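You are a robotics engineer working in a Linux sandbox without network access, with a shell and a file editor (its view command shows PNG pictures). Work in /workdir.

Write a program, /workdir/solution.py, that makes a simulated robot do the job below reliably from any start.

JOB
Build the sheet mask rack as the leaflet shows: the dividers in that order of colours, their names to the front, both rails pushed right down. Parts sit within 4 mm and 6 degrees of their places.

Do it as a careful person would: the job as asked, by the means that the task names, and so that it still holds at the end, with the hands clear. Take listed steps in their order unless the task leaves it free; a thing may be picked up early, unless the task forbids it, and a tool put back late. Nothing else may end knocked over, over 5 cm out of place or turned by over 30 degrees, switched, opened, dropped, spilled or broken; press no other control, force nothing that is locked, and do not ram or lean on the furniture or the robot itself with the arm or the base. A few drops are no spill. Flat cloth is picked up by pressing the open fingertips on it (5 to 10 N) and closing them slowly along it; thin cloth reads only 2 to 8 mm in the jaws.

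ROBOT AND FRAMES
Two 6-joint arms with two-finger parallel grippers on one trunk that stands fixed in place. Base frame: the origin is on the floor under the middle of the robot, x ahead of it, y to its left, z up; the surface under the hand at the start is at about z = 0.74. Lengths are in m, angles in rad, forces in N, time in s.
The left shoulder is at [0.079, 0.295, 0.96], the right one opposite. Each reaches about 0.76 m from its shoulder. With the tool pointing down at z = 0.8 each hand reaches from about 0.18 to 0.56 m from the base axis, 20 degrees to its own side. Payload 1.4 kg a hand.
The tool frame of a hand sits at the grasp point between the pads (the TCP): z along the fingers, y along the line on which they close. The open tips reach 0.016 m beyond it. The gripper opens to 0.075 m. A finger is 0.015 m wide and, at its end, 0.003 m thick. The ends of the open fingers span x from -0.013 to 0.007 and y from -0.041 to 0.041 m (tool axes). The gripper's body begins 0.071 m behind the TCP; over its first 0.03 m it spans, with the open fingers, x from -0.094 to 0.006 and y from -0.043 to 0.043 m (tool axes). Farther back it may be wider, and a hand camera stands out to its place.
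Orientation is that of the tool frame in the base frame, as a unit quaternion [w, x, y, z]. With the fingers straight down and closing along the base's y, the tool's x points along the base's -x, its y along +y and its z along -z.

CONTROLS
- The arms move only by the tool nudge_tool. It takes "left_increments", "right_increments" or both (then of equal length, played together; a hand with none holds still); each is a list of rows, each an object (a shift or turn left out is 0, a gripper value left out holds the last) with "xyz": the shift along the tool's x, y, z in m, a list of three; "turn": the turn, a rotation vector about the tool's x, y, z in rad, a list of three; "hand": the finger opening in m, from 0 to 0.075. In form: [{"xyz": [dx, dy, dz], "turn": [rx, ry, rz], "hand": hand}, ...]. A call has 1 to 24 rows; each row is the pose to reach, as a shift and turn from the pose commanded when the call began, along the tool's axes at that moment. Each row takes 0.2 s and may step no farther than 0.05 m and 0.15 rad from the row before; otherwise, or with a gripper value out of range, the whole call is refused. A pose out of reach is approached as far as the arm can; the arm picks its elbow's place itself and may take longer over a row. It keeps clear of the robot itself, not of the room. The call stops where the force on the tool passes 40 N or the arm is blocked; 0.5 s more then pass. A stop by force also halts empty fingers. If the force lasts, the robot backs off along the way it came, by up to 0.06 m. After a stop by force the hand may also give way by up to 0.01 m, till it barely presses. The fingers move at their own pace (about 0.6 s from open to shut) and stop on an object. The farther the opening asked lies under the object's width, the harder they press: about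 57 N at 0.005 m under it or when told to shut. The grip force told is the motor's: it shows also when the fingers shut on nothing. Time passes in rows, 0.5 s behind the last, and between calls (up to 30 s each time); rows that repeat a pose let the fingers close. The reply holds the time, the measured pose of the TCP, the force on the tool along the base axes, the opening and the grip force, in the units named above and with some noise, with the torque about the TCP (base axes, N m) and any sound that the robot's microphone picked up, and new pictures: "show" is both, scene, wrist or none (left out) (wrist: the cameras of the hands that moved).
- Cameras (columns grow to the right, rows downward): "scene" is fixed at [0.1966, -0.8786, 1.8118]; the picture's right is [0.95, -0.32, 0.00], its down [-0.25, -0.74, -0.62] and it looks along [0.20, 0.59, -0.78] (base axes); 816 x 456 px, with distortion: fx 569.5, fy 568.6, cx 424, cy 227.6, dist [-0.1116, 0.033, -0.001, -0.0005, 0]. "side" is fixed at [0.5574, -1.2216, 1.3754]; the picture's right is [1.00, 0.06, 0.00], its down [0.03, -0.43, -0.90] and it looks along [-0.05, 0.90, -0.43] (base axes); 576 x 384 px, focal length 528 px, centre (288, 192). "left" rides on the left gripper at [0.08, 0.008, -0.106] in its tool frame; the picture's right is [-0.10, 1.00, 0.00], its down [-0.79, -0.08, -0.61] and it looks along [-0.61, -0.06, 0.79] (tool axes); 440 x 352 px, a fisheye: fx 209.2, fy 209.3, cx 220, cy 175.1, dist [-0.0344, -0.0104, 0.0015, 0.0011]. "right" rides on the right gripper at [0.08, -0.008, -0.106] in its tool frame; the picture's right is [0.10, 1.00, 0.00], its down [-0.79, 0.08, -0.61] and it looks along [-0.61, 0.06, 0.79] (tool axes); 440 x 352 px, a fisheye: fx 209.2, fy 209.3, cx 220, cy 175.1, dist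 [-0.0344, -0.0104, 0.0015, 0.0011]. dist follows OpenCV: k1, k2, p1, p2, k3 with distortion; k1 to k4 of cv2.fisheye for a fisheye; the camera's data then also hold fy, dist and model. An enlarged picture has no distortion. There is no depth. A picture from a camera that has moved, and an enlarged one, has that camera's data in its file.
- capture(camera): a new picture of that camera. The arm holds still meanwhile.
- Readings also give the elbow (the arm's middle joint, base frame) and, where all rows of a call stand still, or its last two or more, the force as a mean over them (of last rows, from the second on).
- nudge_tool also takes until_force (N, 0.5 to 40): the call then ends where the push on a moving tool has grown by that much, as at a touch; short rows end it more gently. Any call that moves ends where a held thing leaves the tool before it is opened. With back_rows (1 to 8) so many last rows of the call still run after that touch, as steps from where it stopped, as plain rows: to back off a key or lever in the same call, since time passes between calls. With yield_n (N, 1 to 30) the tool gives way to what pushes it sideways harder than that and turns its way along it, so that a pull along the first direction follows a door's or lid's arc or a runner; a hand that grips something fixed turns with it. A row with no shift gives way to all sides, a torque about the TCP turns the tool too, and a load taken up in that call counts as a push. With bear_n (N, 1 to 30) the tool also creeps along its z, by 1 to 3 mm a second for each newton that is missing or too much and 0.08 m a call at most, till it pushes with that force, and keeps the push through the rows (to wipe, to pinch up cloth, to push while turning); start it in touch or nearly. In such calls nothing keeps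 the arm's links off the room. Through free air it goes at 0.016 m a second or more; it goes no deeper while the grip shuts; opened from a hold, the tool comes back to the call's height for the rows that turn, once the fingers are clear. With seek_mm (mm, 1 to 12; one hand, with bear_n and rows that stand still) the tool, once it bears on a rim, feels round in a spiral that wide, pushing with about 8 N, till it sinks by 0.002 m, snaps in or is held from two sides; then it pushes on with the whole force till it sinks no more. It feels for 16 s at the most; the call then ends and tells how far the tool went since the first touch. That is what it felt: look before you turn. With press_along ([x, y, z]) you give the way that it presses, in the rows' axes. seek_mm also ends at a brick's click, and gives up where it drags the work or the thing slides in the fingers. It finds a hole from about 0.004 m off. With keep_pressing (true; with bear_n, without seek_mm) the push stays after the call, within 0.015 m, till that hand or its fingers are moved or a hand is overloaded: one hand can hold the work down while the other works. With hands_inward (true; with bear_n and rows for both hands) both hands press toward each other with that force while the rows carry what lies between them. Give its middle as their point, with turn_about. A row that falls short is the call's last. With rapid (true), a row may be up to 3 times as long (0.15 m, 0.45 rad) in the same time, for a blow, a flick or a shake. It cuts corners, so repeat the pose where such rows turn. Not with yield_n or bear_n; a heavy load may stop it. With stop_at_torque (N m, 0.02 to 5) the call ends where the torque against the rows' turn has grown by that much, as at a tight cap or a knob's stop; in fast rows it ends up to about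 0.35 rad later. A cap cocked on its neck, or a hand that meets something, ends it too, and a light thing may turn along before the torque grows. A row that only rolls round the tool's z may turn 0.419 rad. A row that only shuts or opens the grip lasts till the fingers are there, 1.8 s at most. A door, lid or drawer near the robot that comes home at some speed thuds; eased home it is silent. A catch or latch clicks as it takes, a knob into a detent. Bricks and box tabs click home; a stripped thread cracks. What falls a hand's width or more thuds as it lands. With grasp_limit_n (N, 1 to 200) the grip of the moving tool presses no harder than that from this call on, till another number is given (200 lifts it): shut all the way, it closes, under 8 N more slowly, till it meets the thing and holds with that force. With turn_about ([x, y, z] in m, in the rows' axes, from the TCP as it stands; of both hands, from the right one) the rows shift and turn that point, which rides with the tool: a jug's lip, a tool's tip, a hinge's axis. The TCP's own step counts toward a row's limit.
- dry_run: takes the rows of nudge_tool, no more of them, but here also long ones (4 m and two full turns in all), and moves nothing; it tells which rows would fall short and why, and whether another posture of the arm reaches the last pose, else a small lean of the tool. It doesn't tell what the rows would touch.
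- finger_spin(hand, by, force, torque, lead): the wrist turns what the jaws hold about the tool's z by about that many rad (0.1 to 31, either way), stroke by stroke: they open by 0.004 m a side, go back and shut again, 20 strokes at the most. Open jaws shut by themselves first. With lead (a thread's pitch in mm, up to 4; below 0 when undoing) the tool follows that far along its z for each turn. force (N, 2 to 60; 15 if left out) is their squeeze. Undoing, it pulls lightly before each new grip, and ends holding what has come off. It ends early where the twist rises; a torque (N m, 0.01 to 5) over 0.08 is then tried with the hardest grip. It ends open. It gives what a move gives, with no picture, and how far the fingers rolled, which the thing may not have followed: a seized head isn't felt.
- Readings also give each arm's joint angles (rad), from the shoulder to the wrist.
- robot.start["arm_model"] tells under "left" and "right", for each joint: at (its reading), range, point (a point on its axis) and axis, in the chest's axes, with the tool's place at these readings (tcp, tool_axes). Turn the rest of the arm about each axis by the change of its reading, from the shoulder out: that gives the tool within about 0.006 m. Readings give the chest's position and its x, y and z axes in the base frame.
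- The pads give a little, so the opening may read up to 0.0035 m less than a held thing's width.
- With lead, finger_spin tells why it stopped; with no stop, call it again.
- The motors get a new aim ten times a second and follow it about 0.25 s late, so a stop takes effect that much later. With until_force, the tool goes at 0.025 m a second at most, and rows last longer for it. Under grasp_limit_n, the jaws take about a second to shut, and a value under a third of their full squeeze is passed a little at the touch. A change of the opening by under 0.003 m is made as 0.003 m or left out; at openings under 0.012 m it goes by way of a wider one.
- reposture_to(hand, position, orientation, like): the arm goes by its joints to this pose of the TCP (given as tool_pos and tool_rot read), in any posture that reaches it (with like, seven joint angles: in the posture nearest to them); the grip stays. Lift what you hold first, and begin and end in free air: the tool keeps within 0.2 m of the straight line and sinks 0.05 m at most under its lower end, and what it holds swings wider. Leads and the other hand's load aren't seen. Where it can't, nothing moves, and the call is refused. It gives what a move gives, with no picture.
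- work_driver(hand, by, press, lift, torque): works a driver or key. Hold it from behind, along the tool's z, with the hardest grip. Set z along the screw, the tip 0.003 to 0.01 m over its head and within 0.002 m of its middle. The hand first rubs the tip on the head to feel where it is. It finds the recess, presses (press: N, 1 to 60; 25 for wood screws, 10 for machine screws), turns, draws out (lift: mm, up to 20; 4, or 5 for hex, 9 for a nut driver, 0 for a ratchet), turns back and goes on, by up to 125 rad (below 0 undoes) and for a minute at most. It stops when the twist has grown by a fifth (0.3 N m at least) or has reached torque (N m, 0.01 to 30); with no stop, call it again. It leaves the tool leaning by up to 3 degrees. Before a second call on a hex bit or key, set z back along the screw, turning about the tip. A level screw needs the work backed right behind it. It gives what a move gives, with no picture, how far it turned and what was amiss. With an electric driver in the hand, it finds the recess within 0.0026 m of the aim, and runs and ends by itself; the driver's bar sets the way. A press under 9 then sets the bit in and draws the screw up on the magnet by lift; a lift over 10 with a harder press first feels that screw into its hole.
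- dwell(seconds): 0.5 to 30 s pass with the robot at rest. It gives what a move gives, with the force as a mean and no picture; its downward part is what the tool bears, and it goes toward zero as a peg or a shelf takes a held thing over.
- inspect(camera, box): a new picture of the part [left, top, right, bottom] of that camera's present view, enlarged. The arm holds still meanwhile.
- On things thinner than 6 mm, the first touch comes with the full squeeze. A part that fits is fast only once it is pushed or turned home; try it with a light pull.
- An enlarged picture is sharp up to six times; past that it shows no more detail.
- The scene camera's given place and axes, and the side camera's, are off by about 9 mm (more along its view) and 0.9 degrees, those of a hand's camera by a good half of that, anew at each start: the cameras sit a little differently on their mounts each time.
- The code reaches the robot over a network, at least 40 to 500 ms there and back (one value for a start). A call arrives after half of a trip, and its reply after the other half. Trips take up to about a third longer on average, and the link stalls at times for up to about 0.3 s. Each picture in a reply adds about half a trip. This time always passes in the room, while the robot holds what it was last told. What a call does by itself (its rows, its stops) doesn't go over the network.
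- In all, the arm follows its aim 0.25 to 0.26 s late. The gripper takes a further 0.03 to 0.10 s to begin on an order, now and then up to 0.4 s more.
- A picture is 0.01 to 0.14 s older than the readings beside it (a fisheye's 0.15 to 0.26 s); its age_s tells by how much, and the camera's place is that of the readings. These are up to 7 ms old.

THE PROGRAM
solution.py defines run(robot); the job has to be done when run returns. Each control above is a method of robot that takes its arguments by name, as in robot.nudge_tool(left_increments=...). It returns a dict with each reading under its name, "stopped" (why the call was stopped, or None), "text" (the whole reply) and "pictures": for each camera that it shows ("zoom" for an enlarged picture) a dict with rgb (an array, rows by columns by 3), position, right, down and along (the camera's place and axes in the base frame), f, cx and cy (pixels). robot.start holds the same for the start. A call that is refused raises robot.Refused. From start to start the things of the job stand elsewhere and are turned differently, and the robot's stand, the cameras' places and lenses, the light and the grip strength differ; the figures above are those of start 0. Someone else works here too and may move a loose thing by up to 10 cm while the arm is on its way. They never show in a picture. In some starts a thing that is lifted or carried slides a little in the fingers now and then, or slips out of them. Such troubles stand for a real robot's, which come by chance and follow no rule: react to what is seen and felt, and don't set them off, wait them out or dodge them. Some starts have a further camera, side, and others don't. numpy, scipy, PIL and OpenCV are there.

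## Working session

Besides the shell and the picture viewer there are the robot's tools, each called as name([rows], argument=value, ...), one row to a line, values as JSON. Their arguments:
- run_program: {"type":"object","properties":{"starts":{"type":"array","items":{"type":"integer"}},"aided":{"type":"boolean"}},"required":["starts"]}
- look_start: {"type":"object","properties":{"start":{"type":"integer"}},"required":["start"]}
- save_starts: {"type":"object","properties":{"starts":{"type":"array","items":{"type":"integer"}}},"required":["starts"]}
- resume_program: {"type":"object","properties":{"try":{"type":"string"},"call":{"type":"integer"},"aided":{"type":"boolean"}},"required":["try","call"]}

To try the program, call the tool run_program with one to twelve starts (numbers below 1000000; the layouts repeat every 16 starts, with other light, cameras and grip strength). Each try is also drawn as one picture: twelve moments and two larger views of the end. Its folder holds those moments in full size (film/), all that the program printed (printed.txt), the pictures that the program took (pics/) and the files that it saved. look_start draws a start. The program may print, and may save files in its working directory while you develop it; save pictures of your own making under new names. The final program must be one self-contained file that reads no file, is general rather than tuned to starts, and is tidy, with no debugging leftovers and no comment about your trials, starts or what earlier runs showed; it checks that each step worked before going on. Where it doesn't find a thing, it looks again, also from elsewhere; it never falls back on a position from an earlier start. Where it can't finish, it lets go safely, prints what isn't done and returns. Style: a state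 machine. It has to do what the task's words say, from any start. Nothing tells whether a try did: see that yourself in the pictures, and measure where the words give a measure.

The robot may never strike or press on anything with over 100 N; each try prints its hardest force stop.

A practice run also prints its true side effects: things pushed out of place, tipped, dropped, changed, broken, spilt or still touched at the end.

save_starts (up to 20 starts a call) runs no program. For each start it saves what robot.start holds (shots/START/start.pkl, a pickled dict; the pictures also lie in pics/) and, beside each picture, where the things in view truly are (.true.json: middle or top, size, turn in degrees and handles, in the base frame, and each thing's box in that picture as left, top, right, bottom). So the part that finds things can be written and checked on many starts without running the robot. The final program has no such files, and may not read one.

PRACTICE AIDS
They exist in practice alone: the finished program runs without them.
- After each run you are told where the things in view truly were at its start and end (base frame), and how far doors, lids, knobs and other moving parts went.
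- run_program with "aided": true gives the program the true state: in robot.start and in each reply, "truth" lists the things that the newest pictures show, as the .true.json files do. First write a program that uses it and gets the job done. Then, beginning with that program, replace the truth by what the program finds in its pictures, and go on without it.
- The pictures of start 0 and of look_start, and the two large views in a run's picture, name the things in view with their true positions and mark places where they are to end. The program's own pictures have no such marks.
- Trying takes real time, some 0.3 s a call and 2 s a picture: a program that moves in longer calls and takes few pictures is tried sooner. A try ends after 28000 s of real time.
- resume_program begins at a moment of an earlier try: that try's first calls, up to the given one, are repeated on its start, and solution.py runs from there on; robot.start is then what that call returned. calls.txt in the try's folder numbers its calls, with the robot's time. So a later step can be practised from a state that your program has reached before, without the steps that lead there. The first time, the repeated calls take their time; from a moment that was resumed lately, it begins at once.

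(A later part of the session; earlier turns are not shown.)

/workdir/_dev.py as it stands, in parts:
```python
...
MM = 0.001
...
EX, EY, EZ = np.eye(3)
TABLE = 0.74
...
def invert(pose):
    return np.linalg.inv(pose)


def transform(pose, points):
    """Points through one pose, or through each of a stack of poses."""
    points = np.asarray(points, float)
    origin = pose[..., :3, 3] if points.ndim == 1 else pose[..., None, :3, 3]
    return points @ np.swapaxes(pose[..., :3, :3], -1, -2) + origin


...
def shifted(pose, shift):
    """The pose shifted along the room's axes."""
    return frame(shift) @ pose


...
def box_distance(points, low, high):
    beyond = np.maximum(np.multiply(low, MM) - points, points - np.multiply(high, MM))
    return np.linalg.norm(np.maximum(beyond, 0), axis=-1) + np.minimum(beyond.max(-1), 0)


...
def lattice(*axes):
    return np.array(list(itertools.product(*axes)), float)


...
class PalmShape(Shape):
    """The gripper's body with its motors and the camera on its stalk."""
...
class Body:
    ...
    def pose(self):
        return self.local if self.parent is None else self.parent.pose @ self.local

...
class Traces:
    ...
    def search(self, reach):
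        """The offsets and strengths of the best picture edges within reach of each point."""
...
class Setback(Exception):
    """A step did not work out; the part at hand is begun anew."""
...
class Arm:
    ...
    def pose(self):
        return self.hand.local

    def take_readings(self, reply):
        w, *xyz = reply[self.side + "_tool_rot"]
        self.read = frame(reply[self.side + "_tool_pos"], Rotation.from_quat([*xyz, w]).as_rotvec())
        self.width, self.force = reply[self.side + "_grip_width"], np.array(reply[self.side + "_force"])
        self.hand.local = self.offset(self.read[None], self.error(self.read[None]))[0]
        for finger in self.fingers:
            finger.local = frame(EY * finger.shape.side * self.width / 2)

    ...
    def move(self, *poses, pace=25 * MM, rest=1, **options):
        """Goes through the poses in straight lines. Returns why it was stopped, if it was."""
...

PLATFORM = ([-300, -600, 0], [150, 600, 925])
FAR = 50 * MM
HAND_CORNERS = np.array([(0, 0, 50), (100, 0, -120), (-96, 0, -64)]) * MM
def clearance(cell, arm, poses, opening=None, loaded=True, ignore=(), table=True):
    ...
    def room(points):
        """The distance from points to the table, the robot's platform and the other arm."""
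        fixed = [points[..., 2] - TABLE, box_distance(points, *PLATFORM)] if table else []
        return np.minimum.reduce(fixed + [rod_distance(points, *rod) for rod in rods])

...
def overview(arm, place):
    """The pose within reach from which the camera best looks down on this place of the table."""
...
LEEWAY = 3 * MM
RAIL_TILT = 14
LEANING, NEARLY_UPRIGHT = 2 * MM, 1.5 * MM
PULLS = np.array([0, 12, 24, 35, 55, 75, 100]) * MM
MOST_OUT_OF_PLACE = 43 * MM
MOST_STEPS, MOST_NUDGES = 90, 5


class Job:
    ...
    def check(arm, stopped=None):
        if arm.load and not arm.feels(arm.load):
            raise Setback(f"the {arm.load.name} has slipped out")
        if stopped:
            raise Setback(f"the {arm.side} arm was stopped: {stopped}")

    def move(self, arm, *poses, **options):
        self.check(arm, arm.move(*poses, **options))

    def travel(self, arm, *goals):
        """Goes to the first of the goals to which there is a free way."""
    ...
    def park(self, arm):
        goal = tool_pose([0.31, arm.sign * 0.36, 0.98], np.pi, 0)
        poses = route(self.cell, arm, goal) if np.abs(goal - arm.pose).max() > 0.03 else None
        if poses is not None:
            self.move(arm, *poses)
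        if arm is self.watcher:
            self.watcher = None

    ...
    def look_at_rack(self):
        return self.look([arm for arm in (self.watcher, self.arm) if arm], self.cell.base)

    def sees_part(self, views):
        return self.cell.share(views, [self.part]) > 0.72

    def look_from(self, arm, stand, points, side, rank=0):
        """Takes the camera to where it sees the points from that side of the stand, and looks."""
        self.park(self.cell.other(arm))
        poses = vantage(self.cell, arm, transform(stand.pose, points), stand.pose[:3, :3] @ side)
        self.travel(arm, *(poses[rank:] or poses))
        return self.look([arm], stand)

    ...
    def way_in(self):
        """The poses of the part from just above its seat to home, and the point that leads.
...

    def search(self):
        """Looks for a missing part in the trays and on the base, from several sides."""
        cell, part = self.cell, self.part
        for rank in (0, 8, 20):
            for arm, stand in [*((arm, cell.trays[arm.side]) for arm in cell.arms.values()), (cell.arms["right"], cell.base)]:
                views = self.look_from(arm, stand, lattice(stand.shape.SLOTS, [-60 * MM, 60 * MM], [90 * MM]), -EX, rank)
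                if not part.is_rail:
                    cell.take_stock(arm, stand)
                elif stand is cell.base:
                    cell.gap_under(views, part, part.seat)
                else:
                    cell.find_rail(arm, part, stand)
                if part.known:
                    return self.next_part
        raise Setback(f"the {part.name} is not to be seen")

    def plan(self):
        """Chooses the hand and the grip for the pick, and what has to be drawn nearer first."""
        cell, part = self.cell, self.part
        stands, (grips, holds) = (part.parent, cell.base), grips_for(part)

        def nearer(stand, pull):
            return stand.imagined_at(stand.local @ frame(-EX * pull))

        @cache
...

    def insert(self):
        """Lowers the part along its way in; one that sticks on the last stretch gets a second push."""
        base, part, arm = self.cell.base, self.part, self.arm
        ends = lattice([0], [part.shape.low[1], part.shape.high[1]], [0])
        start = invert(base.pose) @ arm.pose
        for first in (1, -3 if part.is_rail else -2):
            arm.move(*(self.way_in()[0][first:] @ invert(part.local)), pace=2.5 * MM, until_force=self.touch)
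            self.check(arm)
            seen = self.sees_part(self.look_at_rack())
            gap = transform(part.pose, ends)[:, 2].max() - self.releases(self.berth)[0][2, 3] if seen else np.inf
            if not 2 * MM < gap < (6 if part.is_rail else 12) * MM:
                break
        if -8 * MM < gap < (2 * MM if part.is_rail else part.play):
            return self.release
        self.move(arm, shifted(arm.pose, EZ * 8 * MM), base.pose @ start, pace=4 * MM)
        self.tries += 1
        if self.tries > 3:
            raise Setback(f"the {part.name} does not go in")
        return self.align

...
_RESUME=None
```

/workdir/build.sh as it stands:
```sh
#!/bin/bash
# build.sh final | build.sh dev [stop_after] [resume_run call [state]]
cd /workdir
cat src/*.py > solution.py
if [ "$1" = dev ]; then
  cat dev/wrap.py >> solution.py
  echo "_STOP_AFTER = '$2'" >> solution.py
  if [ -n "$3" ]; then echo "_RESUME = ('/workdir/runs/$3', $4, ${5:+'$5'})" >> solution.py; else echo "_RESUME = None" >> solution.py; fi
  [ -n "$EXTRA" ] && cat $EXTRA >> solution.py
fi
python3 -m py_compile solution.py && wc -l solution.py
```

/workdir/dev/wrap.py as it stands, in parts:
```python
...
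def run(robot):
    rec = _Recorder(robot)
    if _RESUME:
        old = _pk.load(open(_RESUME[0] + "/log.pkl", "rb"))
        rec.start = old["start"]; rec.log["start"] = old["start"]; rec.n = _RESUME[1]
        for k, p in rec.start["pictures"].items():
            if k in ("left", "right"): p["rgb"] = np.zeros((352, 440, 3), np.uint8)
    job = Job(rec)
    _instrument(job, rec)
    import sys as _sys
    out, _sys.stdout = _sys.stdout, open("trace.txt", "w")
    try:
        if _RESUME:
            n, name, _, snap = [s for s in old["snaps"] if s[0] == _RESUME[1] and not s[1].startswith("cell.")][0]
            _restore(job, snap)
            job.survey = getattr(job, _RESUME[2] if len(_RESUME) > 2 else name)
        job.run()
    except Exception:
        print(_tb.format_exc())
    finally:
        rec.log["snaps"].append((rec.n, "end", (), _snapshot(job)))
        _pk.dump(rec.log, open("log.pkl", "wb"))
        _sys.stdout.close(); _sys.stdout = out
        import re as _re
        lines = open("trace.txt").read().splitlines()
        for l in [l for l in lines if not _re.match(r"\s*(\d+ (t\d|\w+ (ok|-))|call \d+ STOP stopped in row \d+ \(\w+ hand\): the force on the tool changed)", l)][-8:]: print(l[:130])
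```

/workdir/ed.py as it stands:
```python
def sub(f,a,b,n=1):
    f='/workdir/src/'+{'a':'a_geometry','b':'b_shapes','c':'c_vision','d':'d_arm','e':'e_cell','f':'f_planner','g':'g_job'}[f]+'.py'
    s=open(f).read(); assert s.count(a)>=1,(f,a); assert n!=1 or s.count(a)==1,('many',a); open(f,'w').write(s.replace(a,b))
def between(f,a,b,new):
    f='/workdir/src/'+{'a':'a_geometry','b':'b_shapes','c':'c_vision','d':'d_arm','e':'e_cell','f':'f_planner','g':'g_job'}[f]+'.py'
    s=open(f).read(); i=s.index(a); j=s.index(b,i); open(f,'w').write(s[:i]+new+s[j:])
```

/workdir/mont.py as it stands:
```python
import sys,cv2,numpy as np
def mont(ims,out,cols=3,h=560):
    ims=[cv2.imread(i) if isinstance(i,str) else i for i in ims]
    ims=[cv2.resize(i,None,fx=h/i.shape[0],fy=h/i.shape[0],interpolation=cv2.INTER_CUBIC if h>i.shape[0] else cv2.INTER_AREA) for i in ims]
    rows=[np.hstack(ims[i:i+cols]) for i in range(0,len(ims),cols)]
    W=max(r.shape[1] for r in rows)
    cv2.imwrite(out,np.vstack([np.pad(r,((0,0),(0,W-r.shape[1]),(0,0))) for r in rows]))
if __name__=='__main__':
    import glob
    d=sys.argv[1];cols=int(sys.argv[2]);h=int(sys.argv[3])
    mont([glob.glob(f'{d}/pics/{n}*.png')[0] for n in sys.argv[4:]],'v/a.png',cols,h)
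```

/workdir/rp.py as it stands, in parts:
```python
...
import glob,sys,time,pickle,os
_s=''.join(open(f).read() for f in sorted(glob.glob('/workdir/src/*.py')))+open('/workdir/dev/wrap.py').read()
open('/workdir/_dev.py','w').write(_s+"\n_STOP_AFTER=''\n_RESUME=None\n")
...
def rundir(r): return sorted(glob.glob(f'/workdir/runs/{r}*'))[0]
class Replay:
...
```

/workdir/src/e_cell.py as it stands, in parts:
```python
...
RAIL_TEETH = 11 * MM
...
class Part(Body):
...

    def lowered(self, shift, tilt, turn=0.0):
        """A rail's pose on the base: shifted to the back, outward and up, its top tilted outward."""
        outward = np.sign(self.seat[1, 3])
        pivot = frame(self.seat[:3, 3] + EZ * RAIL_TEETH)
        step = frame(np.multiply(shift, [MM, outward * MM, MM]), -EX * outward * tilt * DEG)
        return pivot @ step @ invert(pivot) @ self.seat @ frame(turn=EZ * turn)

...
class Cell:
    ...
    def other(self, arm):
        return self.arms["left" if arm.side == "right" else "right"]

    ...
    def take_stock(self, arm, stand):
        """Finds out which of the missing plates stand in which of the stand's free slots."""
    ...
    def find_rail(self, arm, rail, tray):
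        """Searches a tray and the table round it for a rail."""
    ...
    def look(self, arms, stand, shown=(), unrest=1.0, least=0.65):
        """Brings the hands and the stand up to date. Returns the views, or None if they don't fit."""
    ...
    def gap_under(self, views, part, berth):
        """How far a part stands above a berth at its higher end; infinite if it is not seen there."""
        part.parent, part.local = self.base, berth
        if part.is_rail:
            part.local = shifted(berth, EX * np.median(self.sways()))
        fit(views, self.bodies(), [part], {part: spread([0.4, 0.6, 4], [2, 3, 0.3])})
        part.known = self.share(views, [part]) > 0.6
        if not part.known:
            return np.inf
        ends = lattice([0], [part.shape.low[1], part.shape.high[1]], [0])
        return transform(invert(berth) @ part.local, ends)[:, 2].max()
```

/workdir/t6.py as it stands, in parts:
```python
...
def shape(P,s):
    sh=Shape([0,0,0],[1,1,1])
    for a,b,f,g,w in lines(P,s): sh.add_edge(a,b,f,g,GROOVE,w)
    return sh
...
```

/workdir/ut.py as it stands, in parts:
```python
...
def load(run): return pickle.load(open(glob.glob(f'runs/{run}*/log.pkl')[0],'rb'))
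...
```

```bash
cd /workdir && grep -n "fell behind" -B9 -A3 runs/020_start7/trace.txt | cut -c1-200; grep -n "left rail is not" -B6 -A1 runs/020_start7/trace.txt | cut -c1-150; grep -h "robot's body" runs/0[12]*/trace.txt | cut -c1-200
```

```text
64-113 t206 cpu54 INSERT back plate right y+1 z96 h+1 l-15
65-      116 look ok base 0.4/0.1 Rhand 1.0/0.4 Lhand 1.1/0.1 load 0.4/0.6 [l 480 0.96] (90 0.89) [r 495 0.97] (37 0.86) off [-0.   -0.12 -0.02  0.44 -0.    0.26]
66-116 t211 cpu54 RELEASE back plate right y+2 z96 h+1 l-15
67-120 t219 cpu54 VERIFY back plate right 
68-      123 look ok base 0.2/0.1 Rhand 2.0/0.4 Lhand 2.1/0.3 [l 592 0.95] [r 668 0.96] off [-0.43 -0.16  0.01  0.42  4.01 -0.  ]
69-123 t220 cpu55 NEXT_PART back plate right 
70-123 t220 cpu55 PLAN olive divider right 
71-123 t220 cpu56 PICK olive divider left y+30 z56 h-1 l-45
72-   call 125   (['left hand out of reach, approached as far as the arm can'], "row 1 (row 1: the arm would meet the robot's body; short by 0.006 m and 0.035 rad)") 
73:pick: the left arm was stopped: fell behind
74-125 t224 cpu56 RECOVER olive divider left 
75-130 t239 cpu56 SURVEY olive divider left 
76-      133 look ok base 0.8/0.0 Rhand 0.7/0.4 [r 594 0.96] off [ 41.63 263.67  -3.    -0.21  -2.87  -8.21]
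213-      432 look ok base 1.1/0.3 Rhand 3.6/0.5 Lhand 2.9/0.4 [l 466 0.92] [r 726 0.92] off [ 0.31 -0.32 -0.26  0.22  3.59 -0.  ]
214-432 t798 cpu171 NEXT_PART aloe divider right 
215-432 t798 cpu171 PLAN left rail right 
216-432 t798 cpu171 PICK left rail right y-19 z30 h-1 l+20
217-      438 look ok Ltray 1.6/0.0 Rhand 1.7/1.1 [r 134 0.92]
218-      440 look ok Ltray 0.1/0.2 Rhand 2.1/0.6 [r 123 0.92]
219:pick: the left rail is not where it was
220-440 t817 cpu173 RECOVER left rail right 
   call 61   (['left hand out of reach, approached as far as the arm can'], "row 9 (row 9: the arm would meet the robot's body; short by 0.01 m and 0.035 rad)") 
   call 99   (['left hand out of reach, approached as far as the arm can'], "row 1 (row 1: the arm would meet the robot's body; short by 0.015 m and 0.035 rad)") 
   call 125   (['left hand out of reach, approached as far as the arm can'], "row 1 (row 1: the arm would meet the robot's body; short by 0.006 m and 0.035 rad)") 
```

```bash
cd /workdir && python3 - <<'E'
from rp import *
R=Replay('020_start7');a=R.cell.arms['left']
print(a.kinematics.limits)
for n in (61,99,124,125,126,127):
    name,kw,r=R.log['calls'][n]
    print(n,[k for k in kw],np.array(r['left_tool_pos']),np.array(r['left_joint angles']),r['left_elbow'])
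    a.take_readings(r);print('   cam',(a.read@a.camera.local)[:3,3],'motor',transform(a.read,[-.044,0,-.17]),'wrist',transform(a.read,a.kinematics.wrist))
J=np.array([r[s+'_joint angles'] for run in ('020_start7','020_start10','020_start19','020_start20','020_start24','020_start25') for _,_,r in pickle.load(open(rundir(run)+'/log.pkl','rb'))['calls'].values() for s in('left','right') if s+'_joint angles' in r])
print(np.percentile(J,[0,.5,2,98,99.5,100],axis=0))
E
```

```text
[[-2.58  3.02]
 [-1.54  2.06]
 [ 0.03  3.05]
 [-1.54  1.54]
 [ 0.03  3.11]
 [-2.06  2.06]]
61 ['left_increments'] [ 0.12 -0.01  1.01] [ 1.59 -0.36  0.    2.18  0.68  2.23  1.39] [0.061, 0.3721, 1.2071]
   cam [-0.    0.03  1.03] motor [0.05 0.08 1.15] wrist [0.06 0.08 1.14]
99 ['left_increments'] [ 0.12 -0.01  1.01] [ 1.59 -0.36  0.    2.19  0.68  2.23  1.39] [0.061, 0.3721, 1.2071]
   cam [-0.    0.03  1.03] motor [0.05 0.08 1.15] wrist [0.06 0.08 1.14]
124 ['left_increments', 'grasp_limit_n'] [ 0.12 -0.01  1.01] [ 1.59 -0.36  0.    2.19  0.68  2.23  1.39] [0.061, 0.3721, 1.2071]
   cam [-0.    0.03  1.03] motor [0.05 0.08 1.15] wrist [0.06 0.08 1.14]
125 ['left_increments'] [ 0.12 -0.01  1.01] [ 1.58 -0.36  0.    2.19  0.68  2.23  1.38] [0.061, 0.3721, 1.2071]
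   cam [-0.    0.03  1.03] motor [0.06 0.08 1.15] wrist [0.06 0.08 1.14]
126 ['right_increments'] [ 0.12 -0.01  1.01] [ 1.58 -0.36  0.    2.19  0.68  2.23  1.38] [0.061, 0.3721, 1.2071]
   cam [-0.    0.03  1.03] motor [0.06 0.08 1.15] wrist [0.06 0.08 1.14]
127 ['right_increments'] [ 0.12 -0.01  1.01] [ 1.58 -0.36  0.    2.19  0.68  2.23  1.38] [0.061, 0.3721, 1.2071]
   cam [-0.    0.03  1.03] motor [0.06 0.08 1.15] wrist [0.06 0.08 1.14]
[[-0.78 -0.83  0.    0.54 -0.89  0.31 -1.88]
 [-0.59 -0.82  0.    0.58 -0.75  0.31 -1.83]
 [-0.41 -0.51  0.    0.82 -0.15  0.72 -1.66]
 [ 1.33  1.07  0.    2.49  1.41  2.22  1.94]
 [ 1.59  1.22  0.    2.69  1.45  2.4   1.95]
 [ 1.59  1.26  0.    2.69  1.52  2.73  1.97]]
```

View /workdir/start0/pics/000_side.png

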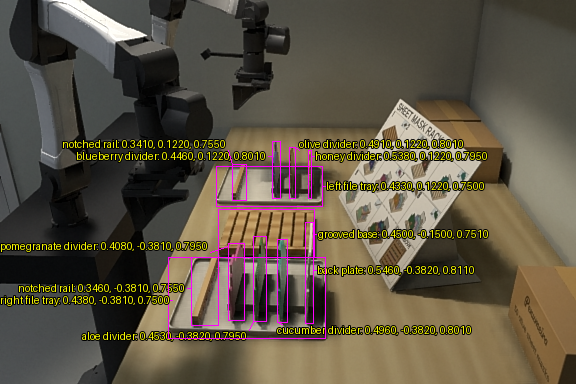

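```bash
cd /workdir && python3 - <<'E'
from rp import *
R=Replay('020_start7')
out=[]
for d in sorted(glob.glob('runs/01[68]*')+glob.glob('runs/020*')):
    L=pickle.load(open(d+'/log.pkl','rb'))
    for n,(name,kw,r) in L['calls'].items():
        for s,a in R.cell.arms.items():
            if s+'_increments' in kw:
                a.take_readings(r);P=transform(a.read,PalmShape().surface);P=P[np.abs(P[:,1])<.15]
                if len(P) and P[:,0].min()<.13: out.append((round(P[:,0].min(),3),d[5:],n,s,P[P[:,0].argmin()].round(2)))
for o in sorted(out,key=lambda o:o[0])[:14]: print(o)
print(len(out))
E
```

```text
(np.float64(-0.042), '020_start7', 61, 'left', array([-0.04,  0.02,  1.04]))
(np.float64(-0.042), '020_start7', 99, 'left', array([-0.04,  0.02,  1.04]))
(np.float64(-0.042), '020_start7', 124, 'left', array([-0.04,  0.02,  1.04]))
(np.float64(-0.041), '020_start7', 125, 'left', array([-0.04,  0.02,  1.04]))
(np.float64(-0.038), '018_start2', 64, 'left', array([-0.04,  0.03,  1.06]))
(np.float64(-0.007), '020_start19', 536, 'right', array([-0.01, -0.04,  1.04]))
(np.float64(-0.001), '020_start7', 398, 'left', array([-0.  ,  0.01,  1.11]))
(np.float64(0.0), '016_start12', 79, 'left', array([ 0.  , -0.05,  1.16]))
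(np.float64(0.001), '020_start19', 268, 'left', array([0.  , 0.05, 1.13]))
(np.float64(0.001), '020_start19', 300, 'left', array([0.  , 0.05, 1.13]))
(np.float64(0.006), '016_start5', 405, 'left', array([0.01, 0.01, 1.12]))
(np.float64(0.006), '016_start5', 424, 'left', array([0.01, 0.01, 1.11]))
(np.float64(0.007), '018_start5', 290, 'left', array([ 0.01, -0.02,  1.12]))
(np.float64(0.008), '016_start5', 265, 'left', array([ 0.01, -0.01,  1.12]))
63
```

```bash
cd /workdir && python3 - <<'E'
from ed import *
sub('f','PLATFORM = ([-300, -600, 0], [150, 600, 925])\n','PLATFORM, TRUNK = ([-300, -600, 0], [150, 600, 925]), ([-300, -120, 0], [-10, 120, 1600])\n')
sub('f','''the robot's platform and the other arm."""
        fixed = [points[..., 2] - TABLE, box_distance(points, *PLATFORM)] if table else []
''','''the robot's body and the other arm."""
        fixed = [points[..., 2] - TABLE, box_distance(points, *PLATFORM), box_distance(points, *TRUNK)] if table else []
''')
E
awk '/PICK left rail/{f=1} f' runs/020_start19/trace.txt | sed 's/look ok.*off/../; s/stopped in row \([0-9]*\).*/row \1/' | cut -c1-150 | sed -n 1,42p; grep -h "INSERT.* rail" -A3 runs/020_start{7,10,20,24,25}/trace.txt | grep "look ok" | sed 's/look ok.*off/../' | cut -c1-130
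```

```text
299 t628 cpu139 PICK left rail left y+47 z30 h+1 l+20
      303 look ok Ltray 2.5/0.4 Lhand 3.5/0.8 [l 142 0.84]
      305 look ok Ltray 2.0/0.2 Lhand 2.9/0.7 [l 133 0.86]
      307 look ok Ltray 7.0/0.2 Lhand 2.1/0.9 [l 108 0.81]
312 t655 cpu141 CARRY left rail left y+46 z30 h+1 l+20
312 t655 cpu141 APPROACH left rail left y+46 z30 h+1 l+20
318 t679 cpu143 ALIGN left rail left y+46 z30 h+1 l+20
      320 .. [26.2  -0.39 55.    0.58 13.59  0.32] sway 4.2 3.4 4.3 4.4 4.6 4.4 4.4
      324 .. [ 3.88 -4.9  25.23 -0.   14.33 -0.22] sway 4.3 3.5 4.2 4.4 4.6 4.5 4.4
      327 .. [ 2.96 -4.57 24.79  0.2  14.27  0.11] sway 4.3 3.5 4.2 4.5 4.6 4.6 4.4
327 t696 cpu158 INSERT left rail left y+43 z25 h+1 l+21
   call 328 STOP row 16
      330 .. [-4.39 -3.87 10.28 -0.99 13.8  -0.11] sway 4.6 3.4 4.1 4.5 4.6 4.4 4.4
331 t712 cpu162 ALIGN left rail left y+43 z24 h+1 l+21
      333 .. [ 2.89 -1.95 21.63  0.59 13.99  0.02] sway 4.3 3.4 4.2 4.6 4.5 4.5 4.5
      337 .. [ 3.73 -4.73 25.2  -0.06 13.86  0.04] sway 4.3 3.5 4.2 4.4 4.5 4.4 4.5
337 t719 cpu172 INSERT left rail left y+43 z25 h+1 l+21
   call 338 STOP row 16
      340 .. [-5.43 -4.03 13.14 -0.78 14.41 -0.17] sway 4.3 3.2 4.1 4.2 4.5 4.4 4.3
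341 t736 cpu176 ALIGN left rail left y+43 z24 h+1 l+21
      343 .. [ 1.3  -1.73 22.    0.19 13.54  0.22] sway 4.4 3.4 4.1 4.4 2.7 4.4 4.3
      346 .. [ 3.45 -2.67 24.33  0.28 13.88  0.02] sway 4.3 3.5 4.2 4.5 2.8 4.4 4.4
346 t742 cpu184 INSERT left rail left y+43 z25 h+1 l+21
      349 .. [-3.86 -4.64 10.2  -0.7  14.88 -0.11] sway 4.2 3.2 4.0 4.3 4.5 4.6 4.6
350 t758 cpu188 ALIGN left rail left y+43 z25 h+1 l+21
      352 .. [ 0.52  2.33 16.4   1.05 13.61 -0.46] sway -0.4 -1.8 -0.4 -0.3 0.1 0.2 0.2
      356 .. [ 5.03 -0.09 25.85  0.   13.94  0.12] sway -0.3 -1.7 -0.1 -0.1 0.4 0.2 0.3
      360 .. [ 3.97  0.1  26.37 -0.1  14.05 -0.  ] sway -0.4 -1.5 -0.2 -0.1 0.4 0.2 0.2
360 t774 cpu203 INSERT left rail left y+43 z25 h+1 l+21
      363 .. [-3.57 -4.63 10.02 -1.   14.09  0.15] sway 4.0 3.0 3.9 4.2 4.5 4.5 4.7
insert: the left rail does not go in
364 t792 cpu208 RECOVER left rail left y+43 z24 h+1 l+21
369 t807 cpu208 SURVEY left rail left y+43 z24 h+1 l+21
      372 .. [399.93  71.91 145.07  21.22  -0.07  -1.88] sway -0.4 0.8 1.0 1.0 1.0 1.0 1.0
      374 look ok Rtray 1.3/0.1 Rhand 2.6/0.7 load 0.0/0.0 [r 187 0.99] (0 0.00)
      375 take_stock - Rhand 0.4/0.0 load 0.0/0.0 [r 179 0.99] (0 0.00)
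      377 find_rail ok load 0.0/0.0 at [ 0.08 -0.01  0.    0.    0.   -0.07] [r 120 0.97] (0 0.00)
378 t823 cpu212 CARRY left rail left y+43 z24 h+1 l+21
378 t823 cpu212 APPROACH left rail left y+43 z24 h+1 l+21
382 t837 cpu213 ALIGN left rail left y+43 z24 h+1 l+21
      384 .. [23.53  1.54 47.39 -0.37 13.33  0.43] sway -1.5 -0.9 0.3 0.0 0.5 0.3 0.4
      388 .. [ 3.89 -0.9  25.36 -0.26 14.4  -0.16] sway -1.5 -1.3 0.2 0.2 0.4 0.3 0.4
      493 .. [-4.09 -0.26  1.75 -0.14 13.81 -0.14] sway -0.3 -1.4 -0.3 -0.1 0.2 0.2 0.2
      534 .. [  3.85  -1.08   2.75  -0.08 -13.61   0.21] sway -0.9 -1.5 0.1 0.4 0.1 0.3 0.5
      349 .. [-3.97  0.09  2.25 -0.33 14.21 -0.09] sway -1.0 -0.9 -0.8 -0.7 -0.3 -0.2 -0.2
      389 .. [  4.09   0.85   2.97  -0.06 -13.64   0.13] sway -1.1 -1.6 -0.3 -0.0 -0.7 -0.4 -0.4
      389 .. [ -3.65  -1.02   2.69  20.77  -0.02 178.77] sway 1.6 1.1 1.0 0.9 1.0 0.7 0.9
      429 .. [  3.55  -0.25   3.68   0.12 -13.52  -0.01] sway 0.2 -1.1 -0.1 0.5 -0.1 0.2 0.3
      362 .. [-4.    0.27  1.92  0.11 13.98 -0.31] sway -0.2 -0.1 -0.4 -0.3 -0.1 -0.0 -0.1
      408 .. [   4.13   -0.1     3.17   21.86    0.09 -178.49] sway -0.1 -0.2 0.4 0.5 0.4 0.2 0.2
      369 .. [-4.25  0.17  1.67  0.23 14.11 -0.28] sway -0.7 -1.3 -0.5 -0.4 -0.1 -0.1 -0.1
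      408 .. [  4.06  -1.38   3.23  -0.29 -14.13   0.22] sway 0.6 -1.1 0.9 0.9 1.3 1.0 1.1
```

```bash
cd /workdir && python3 - <<'E'
from ed import *
between('g','    def insert(self):','        self.move(arm, shifted(arm.pose, EZ * 8 * MM), base.pose @ start','''    def insert(self):
        """Lowers the part along its way in; a plate that sticks on the last stretch gets a second push.

        A rail is far enough in once it has caught all the ears and lies over the notches.
        """
        base, part, arm = self.cell.base, self.part, self.arm
        start = invert(base.pose) @ arm.pose
        for first in (1, -2):
            arm.move(*(self.way_in()[0][first:] @ invert(part.local)), pace=2.5 * MM, until_force=self.touch)
            self.check(arm)
            seen = self.sees_part(self.look_at_rack())
            gap = part.height_above(base.pose @ self.berth) if seen else np.inf
            if part.is_rail or not 2 * MM < gap < 12 * MM:
                break
        outward = abs(transform(invert(base.pose) @ part.pose, EZ * RAIL_TEETH)[1]) - abs(part.seat[1, 3])
        if -5 * MM < gap < part.play or part.is_rail and 0 < gap < RAIL_CAUGHT and outward < 1 * MM:
            return self.release
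''')
sub('g','RAIL_TILT = 14\n','RAIL_TILT, RAIL_CAUGHT = 14, 13 * MM\n')
sub('e','''    def lowered(self, shift''','''    def height_above(self, pose):
        """How far its higher end stands above where it would be in that pose."""
        ends = lattice([0], [self.shape.low[1], self.shape.high[1]], [0])
        return transform(self.pose, ends)[:, 2].max() - pose[2, 3]

    def lowered(self, shift''')
sub('e','''        if not part.known:
            return np.inf
        ends = lattice([0], [part.shape.low[1], part.shape.high[1]], [0])
        return transform(invert(berth) @ part.local, ends)[:, 2].max()
''','''        return part.height_above(self.base.pose @ berth) if part.known else np.inf
''')
E
./build.sh dev "" 020_start19 327
```

```text
2217 solution.py
```

resume_program(try="020_start19", call=327, aided=true)

```text
start 19: the program ran to its end; ended at 998 s after 113 calls; force stops 0; side effects: none; picture: runs/021_start19/film.png
truly, at the start (base frame, m): grooved base middle [0.425, -0.104, 0.751], turned -92.0 degrees; back plate middle [0.542, -0.375, 0.811], turned -100.0 degrees; olive divider middle [0.488, 0.223, 0.801], turned -93.0 degrees; cucumber divider middle [0.492, -0.366, 0.801], turned -100.0 degrees; blueberry divider middle [0.443, 0.225, 0.801], turned -93.0 degrees; pomegranate divider middle [0.406, -0.35, 0.795], turned -100.0 degrees; honey divider middle [0.536, 0.22, 0.795], turned -93.0 degrees; aloe divider middle [0.45, -0.358, 0.795], turned -100.0 degrees; notched rail middle [0.339, 0.231, 0.755], turned -3.0 degrees; notched rail middle [0.345, -0.339, 0.755], turned -10.0 degrees; left file tray middle [0.431, 0.226, 0.75], turned -93.0 degrees; right file tray middle [0.435, -0.355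, 0.75], turned -100.0 degrees
truly, at the end (base frame, m): grooved base middle [0.425, -0.105, 0.751], turned -92.0 degrees; back plate middle [0.513, -0.109, 0.814], turned -92.0 degrees; olive divider middle [0.484, -0.107, 0.804], turned -92.0 degrees; cucumber divider middle [0.456, -0.106, 0.804], turned -92.0 degrees; blueberry divider middle [0.428, -0.105, 0.804], turned -92.0 degrees; pomegranate divider middle [0.4, -0.104, 0.798], turned -92.0 degrees; honey divider middle [0.372, -0.103, 0.798], turned -92.0 degrees; aloe divider middle [0.344, -0.102, 0.798], turned -92.0 degrees; notched rail middle [0.432, -0.039, 0.81], turned 88.0 degrees; notched rail middle [0.345, -0.339, 0.755], turned -10.0 degrees; right file tray middle [0.435, -0.355, 0.75], turned -100.0 degrees; left file tray middle [0.431, 0.226, 0.75], turned -93.0 degrees
truly, parts that move: pink gift box lid turns from 90 (shut) to 0 (open) degrees: 0 at the start, 0 to 0 on the way, 0 at the end
align: the right rail is not seen in the hand
   call 414   (['left hand out of reach, approached as far as the arm can'], 'row 12 (row 12: joint 4 at its end (1 is at the shou
align: the right rail is not seen in the hand
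   call 425   (['left hand out of reach, approached as far as the arm can'], 'row 13 (row 13: joint 4 at its end (1 is at the shou
align: the right rail is not seen in the hand
   call 435   (['left hand out of reach, approached as far as the arm can'], 'row 12 (row 12: joint 4 at its end (1 is at the shou
align: the right rail is not seen in the hand
dev: gave up
```

```bash
cd /workdir && cut -c1-190 runs/021_start19/trace.txt | sed -n 1,48p
```

```text
327 t696 cpu2 INSERT left rail left y+43 z25 h+1 l+21
   call 328 STOP stopped in row 17 (left hand): the force on the tool changed by as much as was a  
      330 look ok base 0.3/0.0 Rhand 0.7/0.1 Lhand 0.2/0.2 load 0.5/0.4 [r 423 0.94] (20 0.73) [l 486 0.92] (51 0.91) off [-3.31 -4.44 10.49 -0.85 13.69  0.11] sway 4.6 3.6 4.2 4.8 4.5 4.6 4
330 t701 cpu7 RELEASE left rail left y+43 z25 h+1 l+21
332 t709 cpu7 PRESS left rail left 
      335 look ok base 1.2/0.0 Lhand 0.7/0.2 [l 655 0.90] off [-0.25 -4.02  0.    0.    0.    0.28] sway 5.0 4.0 4.9 4.6 4.7 4.8 4.5
      337 look ok base 2.0/0.3 Lhand 0.6/0.1 [l 666 0.91] off [-0.37 -4.02  0.    0.    0.    0.28] sway 4.9 4.2 5.0 4.4 4.6 4.8 4.5
      339 look ok base 0.3/0.0 Lhand 0.7/0.2 [l 552 0.94] off [-0.24 -4.48  0.    0.    0.    0.23] sway 4.5 4.8 5.8 4.4 4.9 5.2 4.9
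   call 342 STOP stopped in row 8 (left hand): the force on the tool changed by as much as was as  
343 t734 cpu16 VERIFY left rail left 
      346 look ok base 1.1/0.3 Rhand 1.0/0.2 Lhand 1.6/0.2 [r 502 0.94] [l 671 0.91] off [-0.43 -4.15  0.    0.    0.    0.26] sway 4.8 3.6 4.6 4.5 4.9 4.8 4.7
346 t735 cpu21 NEXT_PART left rail left 
346 t735 cpu21 SEARCH right rail left 
      351 look ok Rtray 2.5/0.2 Rhand 3.4/1.0 [r 291 0.97]
      356 find_rail FAIL at [ 86.18 -98.56   0.     0.     0.    89.29] [r 150 0.32]
      359 look ok Ltray 4.6/0.1 Lhand 5.4/0.3 [l 235 0.97]
      363 find_rail FAIL at [  86. -120.   -4.    0.    0.   60.] [l 139 0.22]
      366 look ok base 1.0/0.4 Rhand 1.6/1.0 [r 664 0.95] sway 4.6 3.2 4.3 4.5 4.4 4.5 4.7
      368 look ok Rtray 2.9/0.3 Rhand 3.4/1.1 [r 285 0.95]
      372 find_rail FAIL at [ 72. 130.  -4.   0.   0. -60.] [r 84 0.25]
      375 look ok Ltray 1.8/0.1 Lhand 2.6/0.6 [l 294 0.97]
      378 find_rail FAIL at [ 92. 108.   0.   0.   0.  12.] [l 126 0.20]
      381 look ok base 0.9/0.0 Rhand 1.9/1.1 [r 660 0.94] sway 4.5 2.7 4.8 5.0 5.0 5.1 5.1
      383 look ok Rtray 1.9/0.4 Rhand 2.2/1.3 [r 280 0.95]
      388 find_rail FAIL at [ 40.53 126.49  -4.     0.     0.    84.79] [r 95 0.21]
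      391 look ok Ltray 2.1/0.2 Lhand 2.1/0.7 [l 318 0.97]
      395 find_rail FAIL at [ 96. -42.  -0.   0.   0.   0.] [l 73 0.44]
      398 look ok base 1.0/0.1 Rhand 1.3/0.8 [r 604 0.93] sway 5.1 3.3 4.8 4.8 4.7 4.6 4.8
search: the right rail is not to be seen
398 t836 cpu45 RECOVER right rail left 
399 t843 cpu45 INSERT right rail left 
   call 404   (['left hand out of reach, approached as far as the arm can'], 'row 12 (row 12: joint 4 at its end (1 is at the shoulder); short by 0.004 m and 0.017 rad)') 
      405 look ok base 1.1/0.1 Lhand 2.0/0.7 [l 212 0.96] sway 4.2 3.6 4.3 4.5 4.4 4.4 4.4
408 t880 cpu47 ALIGN right rail left 
      409 look ok base 3.3/1.4 Lhand 4.1/1.4 [l 42 0.89] sway 2.2 0.0 0.0 0.0 0.0 0.0 0.0
align: the right rail is not seen in the hand
409 t880 cpu48 RECOVER right rail left 
409 t880 cpu48 INSERT right rail left 
   call 414   (['left hand out of reach, approached as far as the arm can'], 'row 12 (row 12: joint 4 at its end (1 is at the shoulder); short by 0.003 m and 0.017 rad)') 
      415 look ok base 2.3/1.1 Lhand 3.6/0.5 [l 222 0.96] sway 4.4 3.7 4.4 4.5 4.4 4.4 4.4
418 t918 cpu49 ALIGN right rail left 
      419 look ok base 1.0/0.1 Lhand 2.9/0.8 [l 55 0.88] sway 3.7 3.2 4.3 4.4 4.4 4.4 4.4
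align: the right rail is not seen in the hand
419 t918 cpu50 RECOVER right rail left 
420 t921 cpu50 INSERT right rail left 
   call 425   (['left hand out of reach, approached as far as the arm can'], 'row 13 (row 13: joint 4 at its end (1 is at the shoulder); short by 0.005 m and 0.035 rad)') 
      426 look ok base 1.1/0.5 Lhand 1.2/0.6 [l 219 0.96] sway 4.1 3.4 4.3 4.3 4.4 4.4 4.4
429 t959 cpu51 ALIGN right rail left 
```

```bash
cd /workdir && python3 - <<'E'
s=open('dev/wrap.py').read()
s=s.replace('''            job.survey = getattr(job, _RESUME[2] if len(_RESUME) > 2 else name)
''','''            survey, first = job.survey, getattr(job, _RESUME[2] if len(_RESUME) > 2 else name)
            def once():
                job.survey = survey
                return first
            job.survey = once
''')
open('dev/wrap.py','w').write(s)
E
python3 - <<'E'
from rp import *
R=Replay('021_start19');ims=[]
print(len(R.files),len(glob.glob(R.dir+'/pics/*.png')))
for n in (351,352,353,369,384,385):
    k=[k for k in R.files if k[0]==n][0];ims.append(cv2.imread(R.files[k]))
mont(ims,'v/a.png',3,500)
E
```

```text
49 50
```

View /workdir/v/a.png

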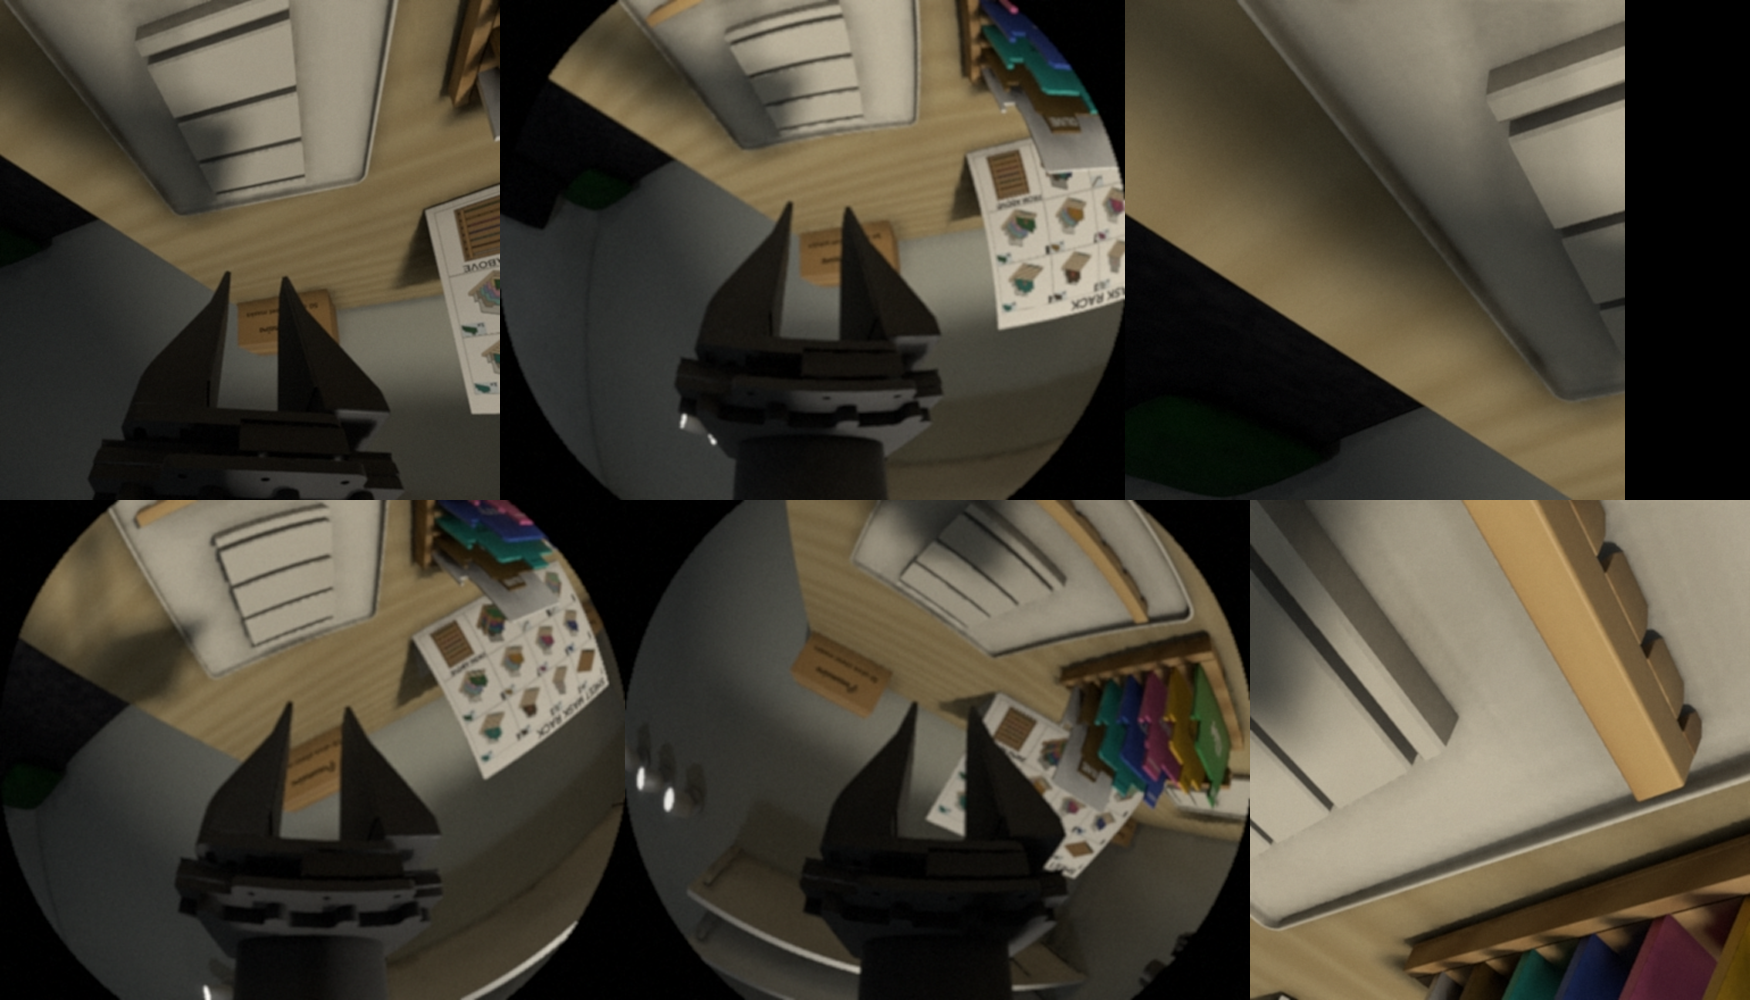

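```bash
cd /workdir && python3 - <<'E'
import pickle,glob,re,numpy as np
for d in sorted(glob.glob('runs/01[3-9]*')+glob.glob('runs/020*')):
    try: T=open(d+'/trace.txt').read().splitlines()
    except Exception: continue
    cur='';out=[];picks=0
    for l in T:
        m=re.match(r'\s*(\d+) t(\d+) cpu\d+ (\w+) (\w+ \w+)',l)
        if m: cur=m.group(3)[:5]+' '+m.group(4)[:9];picks+=m.group(3)=='PICK'
        m=re.match(r'\s*(\d+) look\w* \w+.* load ([\d.]+)/([\d.]+)',l)
        if m and (float(m.group(2))>7 or float(m.group(3))>5): out.append('%s %s %s/%s'%(m.group(1),cur,m.group(2),m.group(3)))
        m=re.match(r'\s*(\d+) (look|locate) ok (base|Rtray|Ltray) ([\d.]+)/',l)
        if m and float(m.group(4))>15 and int(m.group(1))>24: out.append('%s %s MOVED %s %s'%(m.group(1),cur,m.group(3),m.group(4)))
        if 'slipped' in l: out.append(l)
    print(d[5:],picks,out)
E
```

```text
013_start0 7 []
013_start1 1 []
013_start5 4 []
014_start0 1 []
015_start0 1 []
016_start1 8 ['97 PICK back plat MOVED Rtray 18.3', '160 PICK back plat MOVED Rtray 17.1', '213 PICK back plat MOVED Rtray 17.8', '229 SURVE back plat MOVED Rtray 15.2', '254 PICK back plat MOVED Rtray 20.9', '270 SURVE back plat MOVED Rtray 16.2', '303 PICK back plat MOVED Rtray 18.0', '351 PICK back plat MOVED Rtray 18.5', '405 PICK back plat MOVED Rtray 22.8']
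016_start12 10 []
016_start5 9 ['407 ALIGN aloe divi 9.2/7.4', '491 ALIGN right rai 4.2/5.5']
016_start6 3 ['152 PICK back plat MOVED Rtray 18.3', '168 SURVE back plat MOVED Rtray 24.6', '201 PICK back plat MOVED Rtray 17.4']
017_start1 12 ['412 INSER right rai 65.0/48.7', '417 ALIGN right rai MOVED base 22.1', '504 ALIGN right rai 47.2/15.0']
017_start6 10 ['104 ALIGN back plat 7.6/1.0', '138 HAND_ olive div 0.7/5.2', '152 ALIGN olive div 13.1/1.5', '204 ALIGN cucumber  19.0/0.8', '427 INSER left rail 39.6/54.3', '430 ALIGN left rail 16.7/0.5', '448 ALIGN left rail 52.1/50.9']
018_start1 10 []
018_start10 5 []
018_start15 10 []
018_start2 10 ['31  MOVED Ltray 69.7']
018_start5 9 ['256 ALIGN honey div 7.7/5.1']
018_start7 0 []
019_start2 0 []
020_start10 9 []
020_start19 8 []
020_start20 10 []
020_start24 10 ['127 ALIGN olive div 7.2/4.2']
020_start25 10 ['171 ALIGN cucumber  16.7/0.5']
020_start7 12 ['34 SURVE back plat MOVED base 63.9']
```

```bash
cd /workdir && python3 - <<'E'
from ed import *
between('g','    def search(self):','    def plan(self):','''    def search(self):
        """Looks for a missing part in and round the trays and on the base, from several places."""
        cell, part = self.cell, self.part
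        places = [(arm, cell.trays[arm.side]) for arm in cell.arms.values()] + [(cell.arms["right"], cell.base)]
        for (rank, shift), (arm, stand) in itertools.product(enumerate(ROUND_ABOUT), places):
            if part.is_rail and stand is not cell.base:
                self.park(cell.other(arm))
                self.travel(arm, overview(arm, stand.pose[:2, 3] + shift))
                if cell.look([arm], stand):
                    cell.find_rail(arm, part, stand)
            else:
                tops = lattice(stand.shape.SLOTS, [-60 * MM, 60 * MM], [90 * MM])
                views = self.look_from(arm, stand, tops, -EX, 6 * rank)
                if part.is_rail:
                    cell.gap_under(views, part, part.seat)
                else:
                    cell.take_stock(arm, stand)
            if part.known:
                return self.next_part
        raise Setback(f"the {part.name} is not to be seen")

''')
sub('g','MOST_STEPS, MOST_NUDGES = 90, 5\n','MOST_STEPS, MOST_NUDGES = 90, 5\nROUND_ABOUT = (0, 0), (-0.1, 0), (-0.04, 0.12), (-0.04, -0.12)\n')
E
./build.sh dev "" 021_start19 346 search
```

```text
2227 solution.py
```

resume_program(try="021_start19", call=346, aided=true)

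```text
start 19: the program ran to its end; ended at 932 s after 75 calls; force stops 0; side effects: none; picture: runs/022_start19/film.png
truly, at the start (base frame, m): grooved base middle [0.425, -0.104, 0.751], turned -92.0 degrees; back plate middle [0.542, -0.375, 0.811], turned -100.0 degrees; olive divider middle [0.488, 0.223, 0.801], turned -93.0 degrees; cucumber divider middle [0.492, -0.366, 0.801], turned -100.0 degrees; blueberry divider middle [0.443, 0.225, 0.801], turned -93.0 degrees; pomegranate divider middle [0.406, -0.35, 0.795], turned -100.0 degrees; honey divider middle [0.536, 0.22, 0.795], turned -93.0 degrees; aloe divider middle [0.45, -0.358, 0.795], turned -100.0 degrees; notched rail middle [0.339, 0.231, 0.755], turned -3.0 degrees; notched rail middle [0.345, -0.339, 0.755], turned -10.0 degrees; left file tray middle [0.431, 0.226, 0.75], turned -93.0 degrees; right file tray middle [0.435, -0.355, 0.75], turned -100.0 degrees
truly, at the end (base frame, m): grooved base middle [0.425, -0.104, 0.751], turned -92.0 degrees; back plate middle [0.509, -0.108, 0.814], turned -93.0 degrees; olive divider middle [0.481, -0.107, 0.804], turned -92.0 degrees; cucumber divider middle [0.453, -0.106, 0.804], turned -92.0 degrees; blueberry divider middle [0.425, -0.104, 0.804], turned -92.0 degrees; pomegranate divider middle [0.397, -0.103, 0.798], turned -92.0 degrees; honey divider middle [0.369, -0.102, 0.798], turned -92.0 degrees; aloe divider middle [0.341, -0.101, 0.798], turned -93.0 degrees; notched rail middle [0.428, -0.038, 0.809], turned 88.0 degrees; notched rail middle [0.422, -0.171, 0.809], turned -92.0 degrees; right file tray middle [0.435, -0.355, 0.75], turned -100.0 degrees; left file tray middle [0.431, 0.226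, 0.75], turned -93.0 degrees
The rack is built.
```

```bash
cd /workdir && ./build.sh dev
```

```text
2227 solution.py
```

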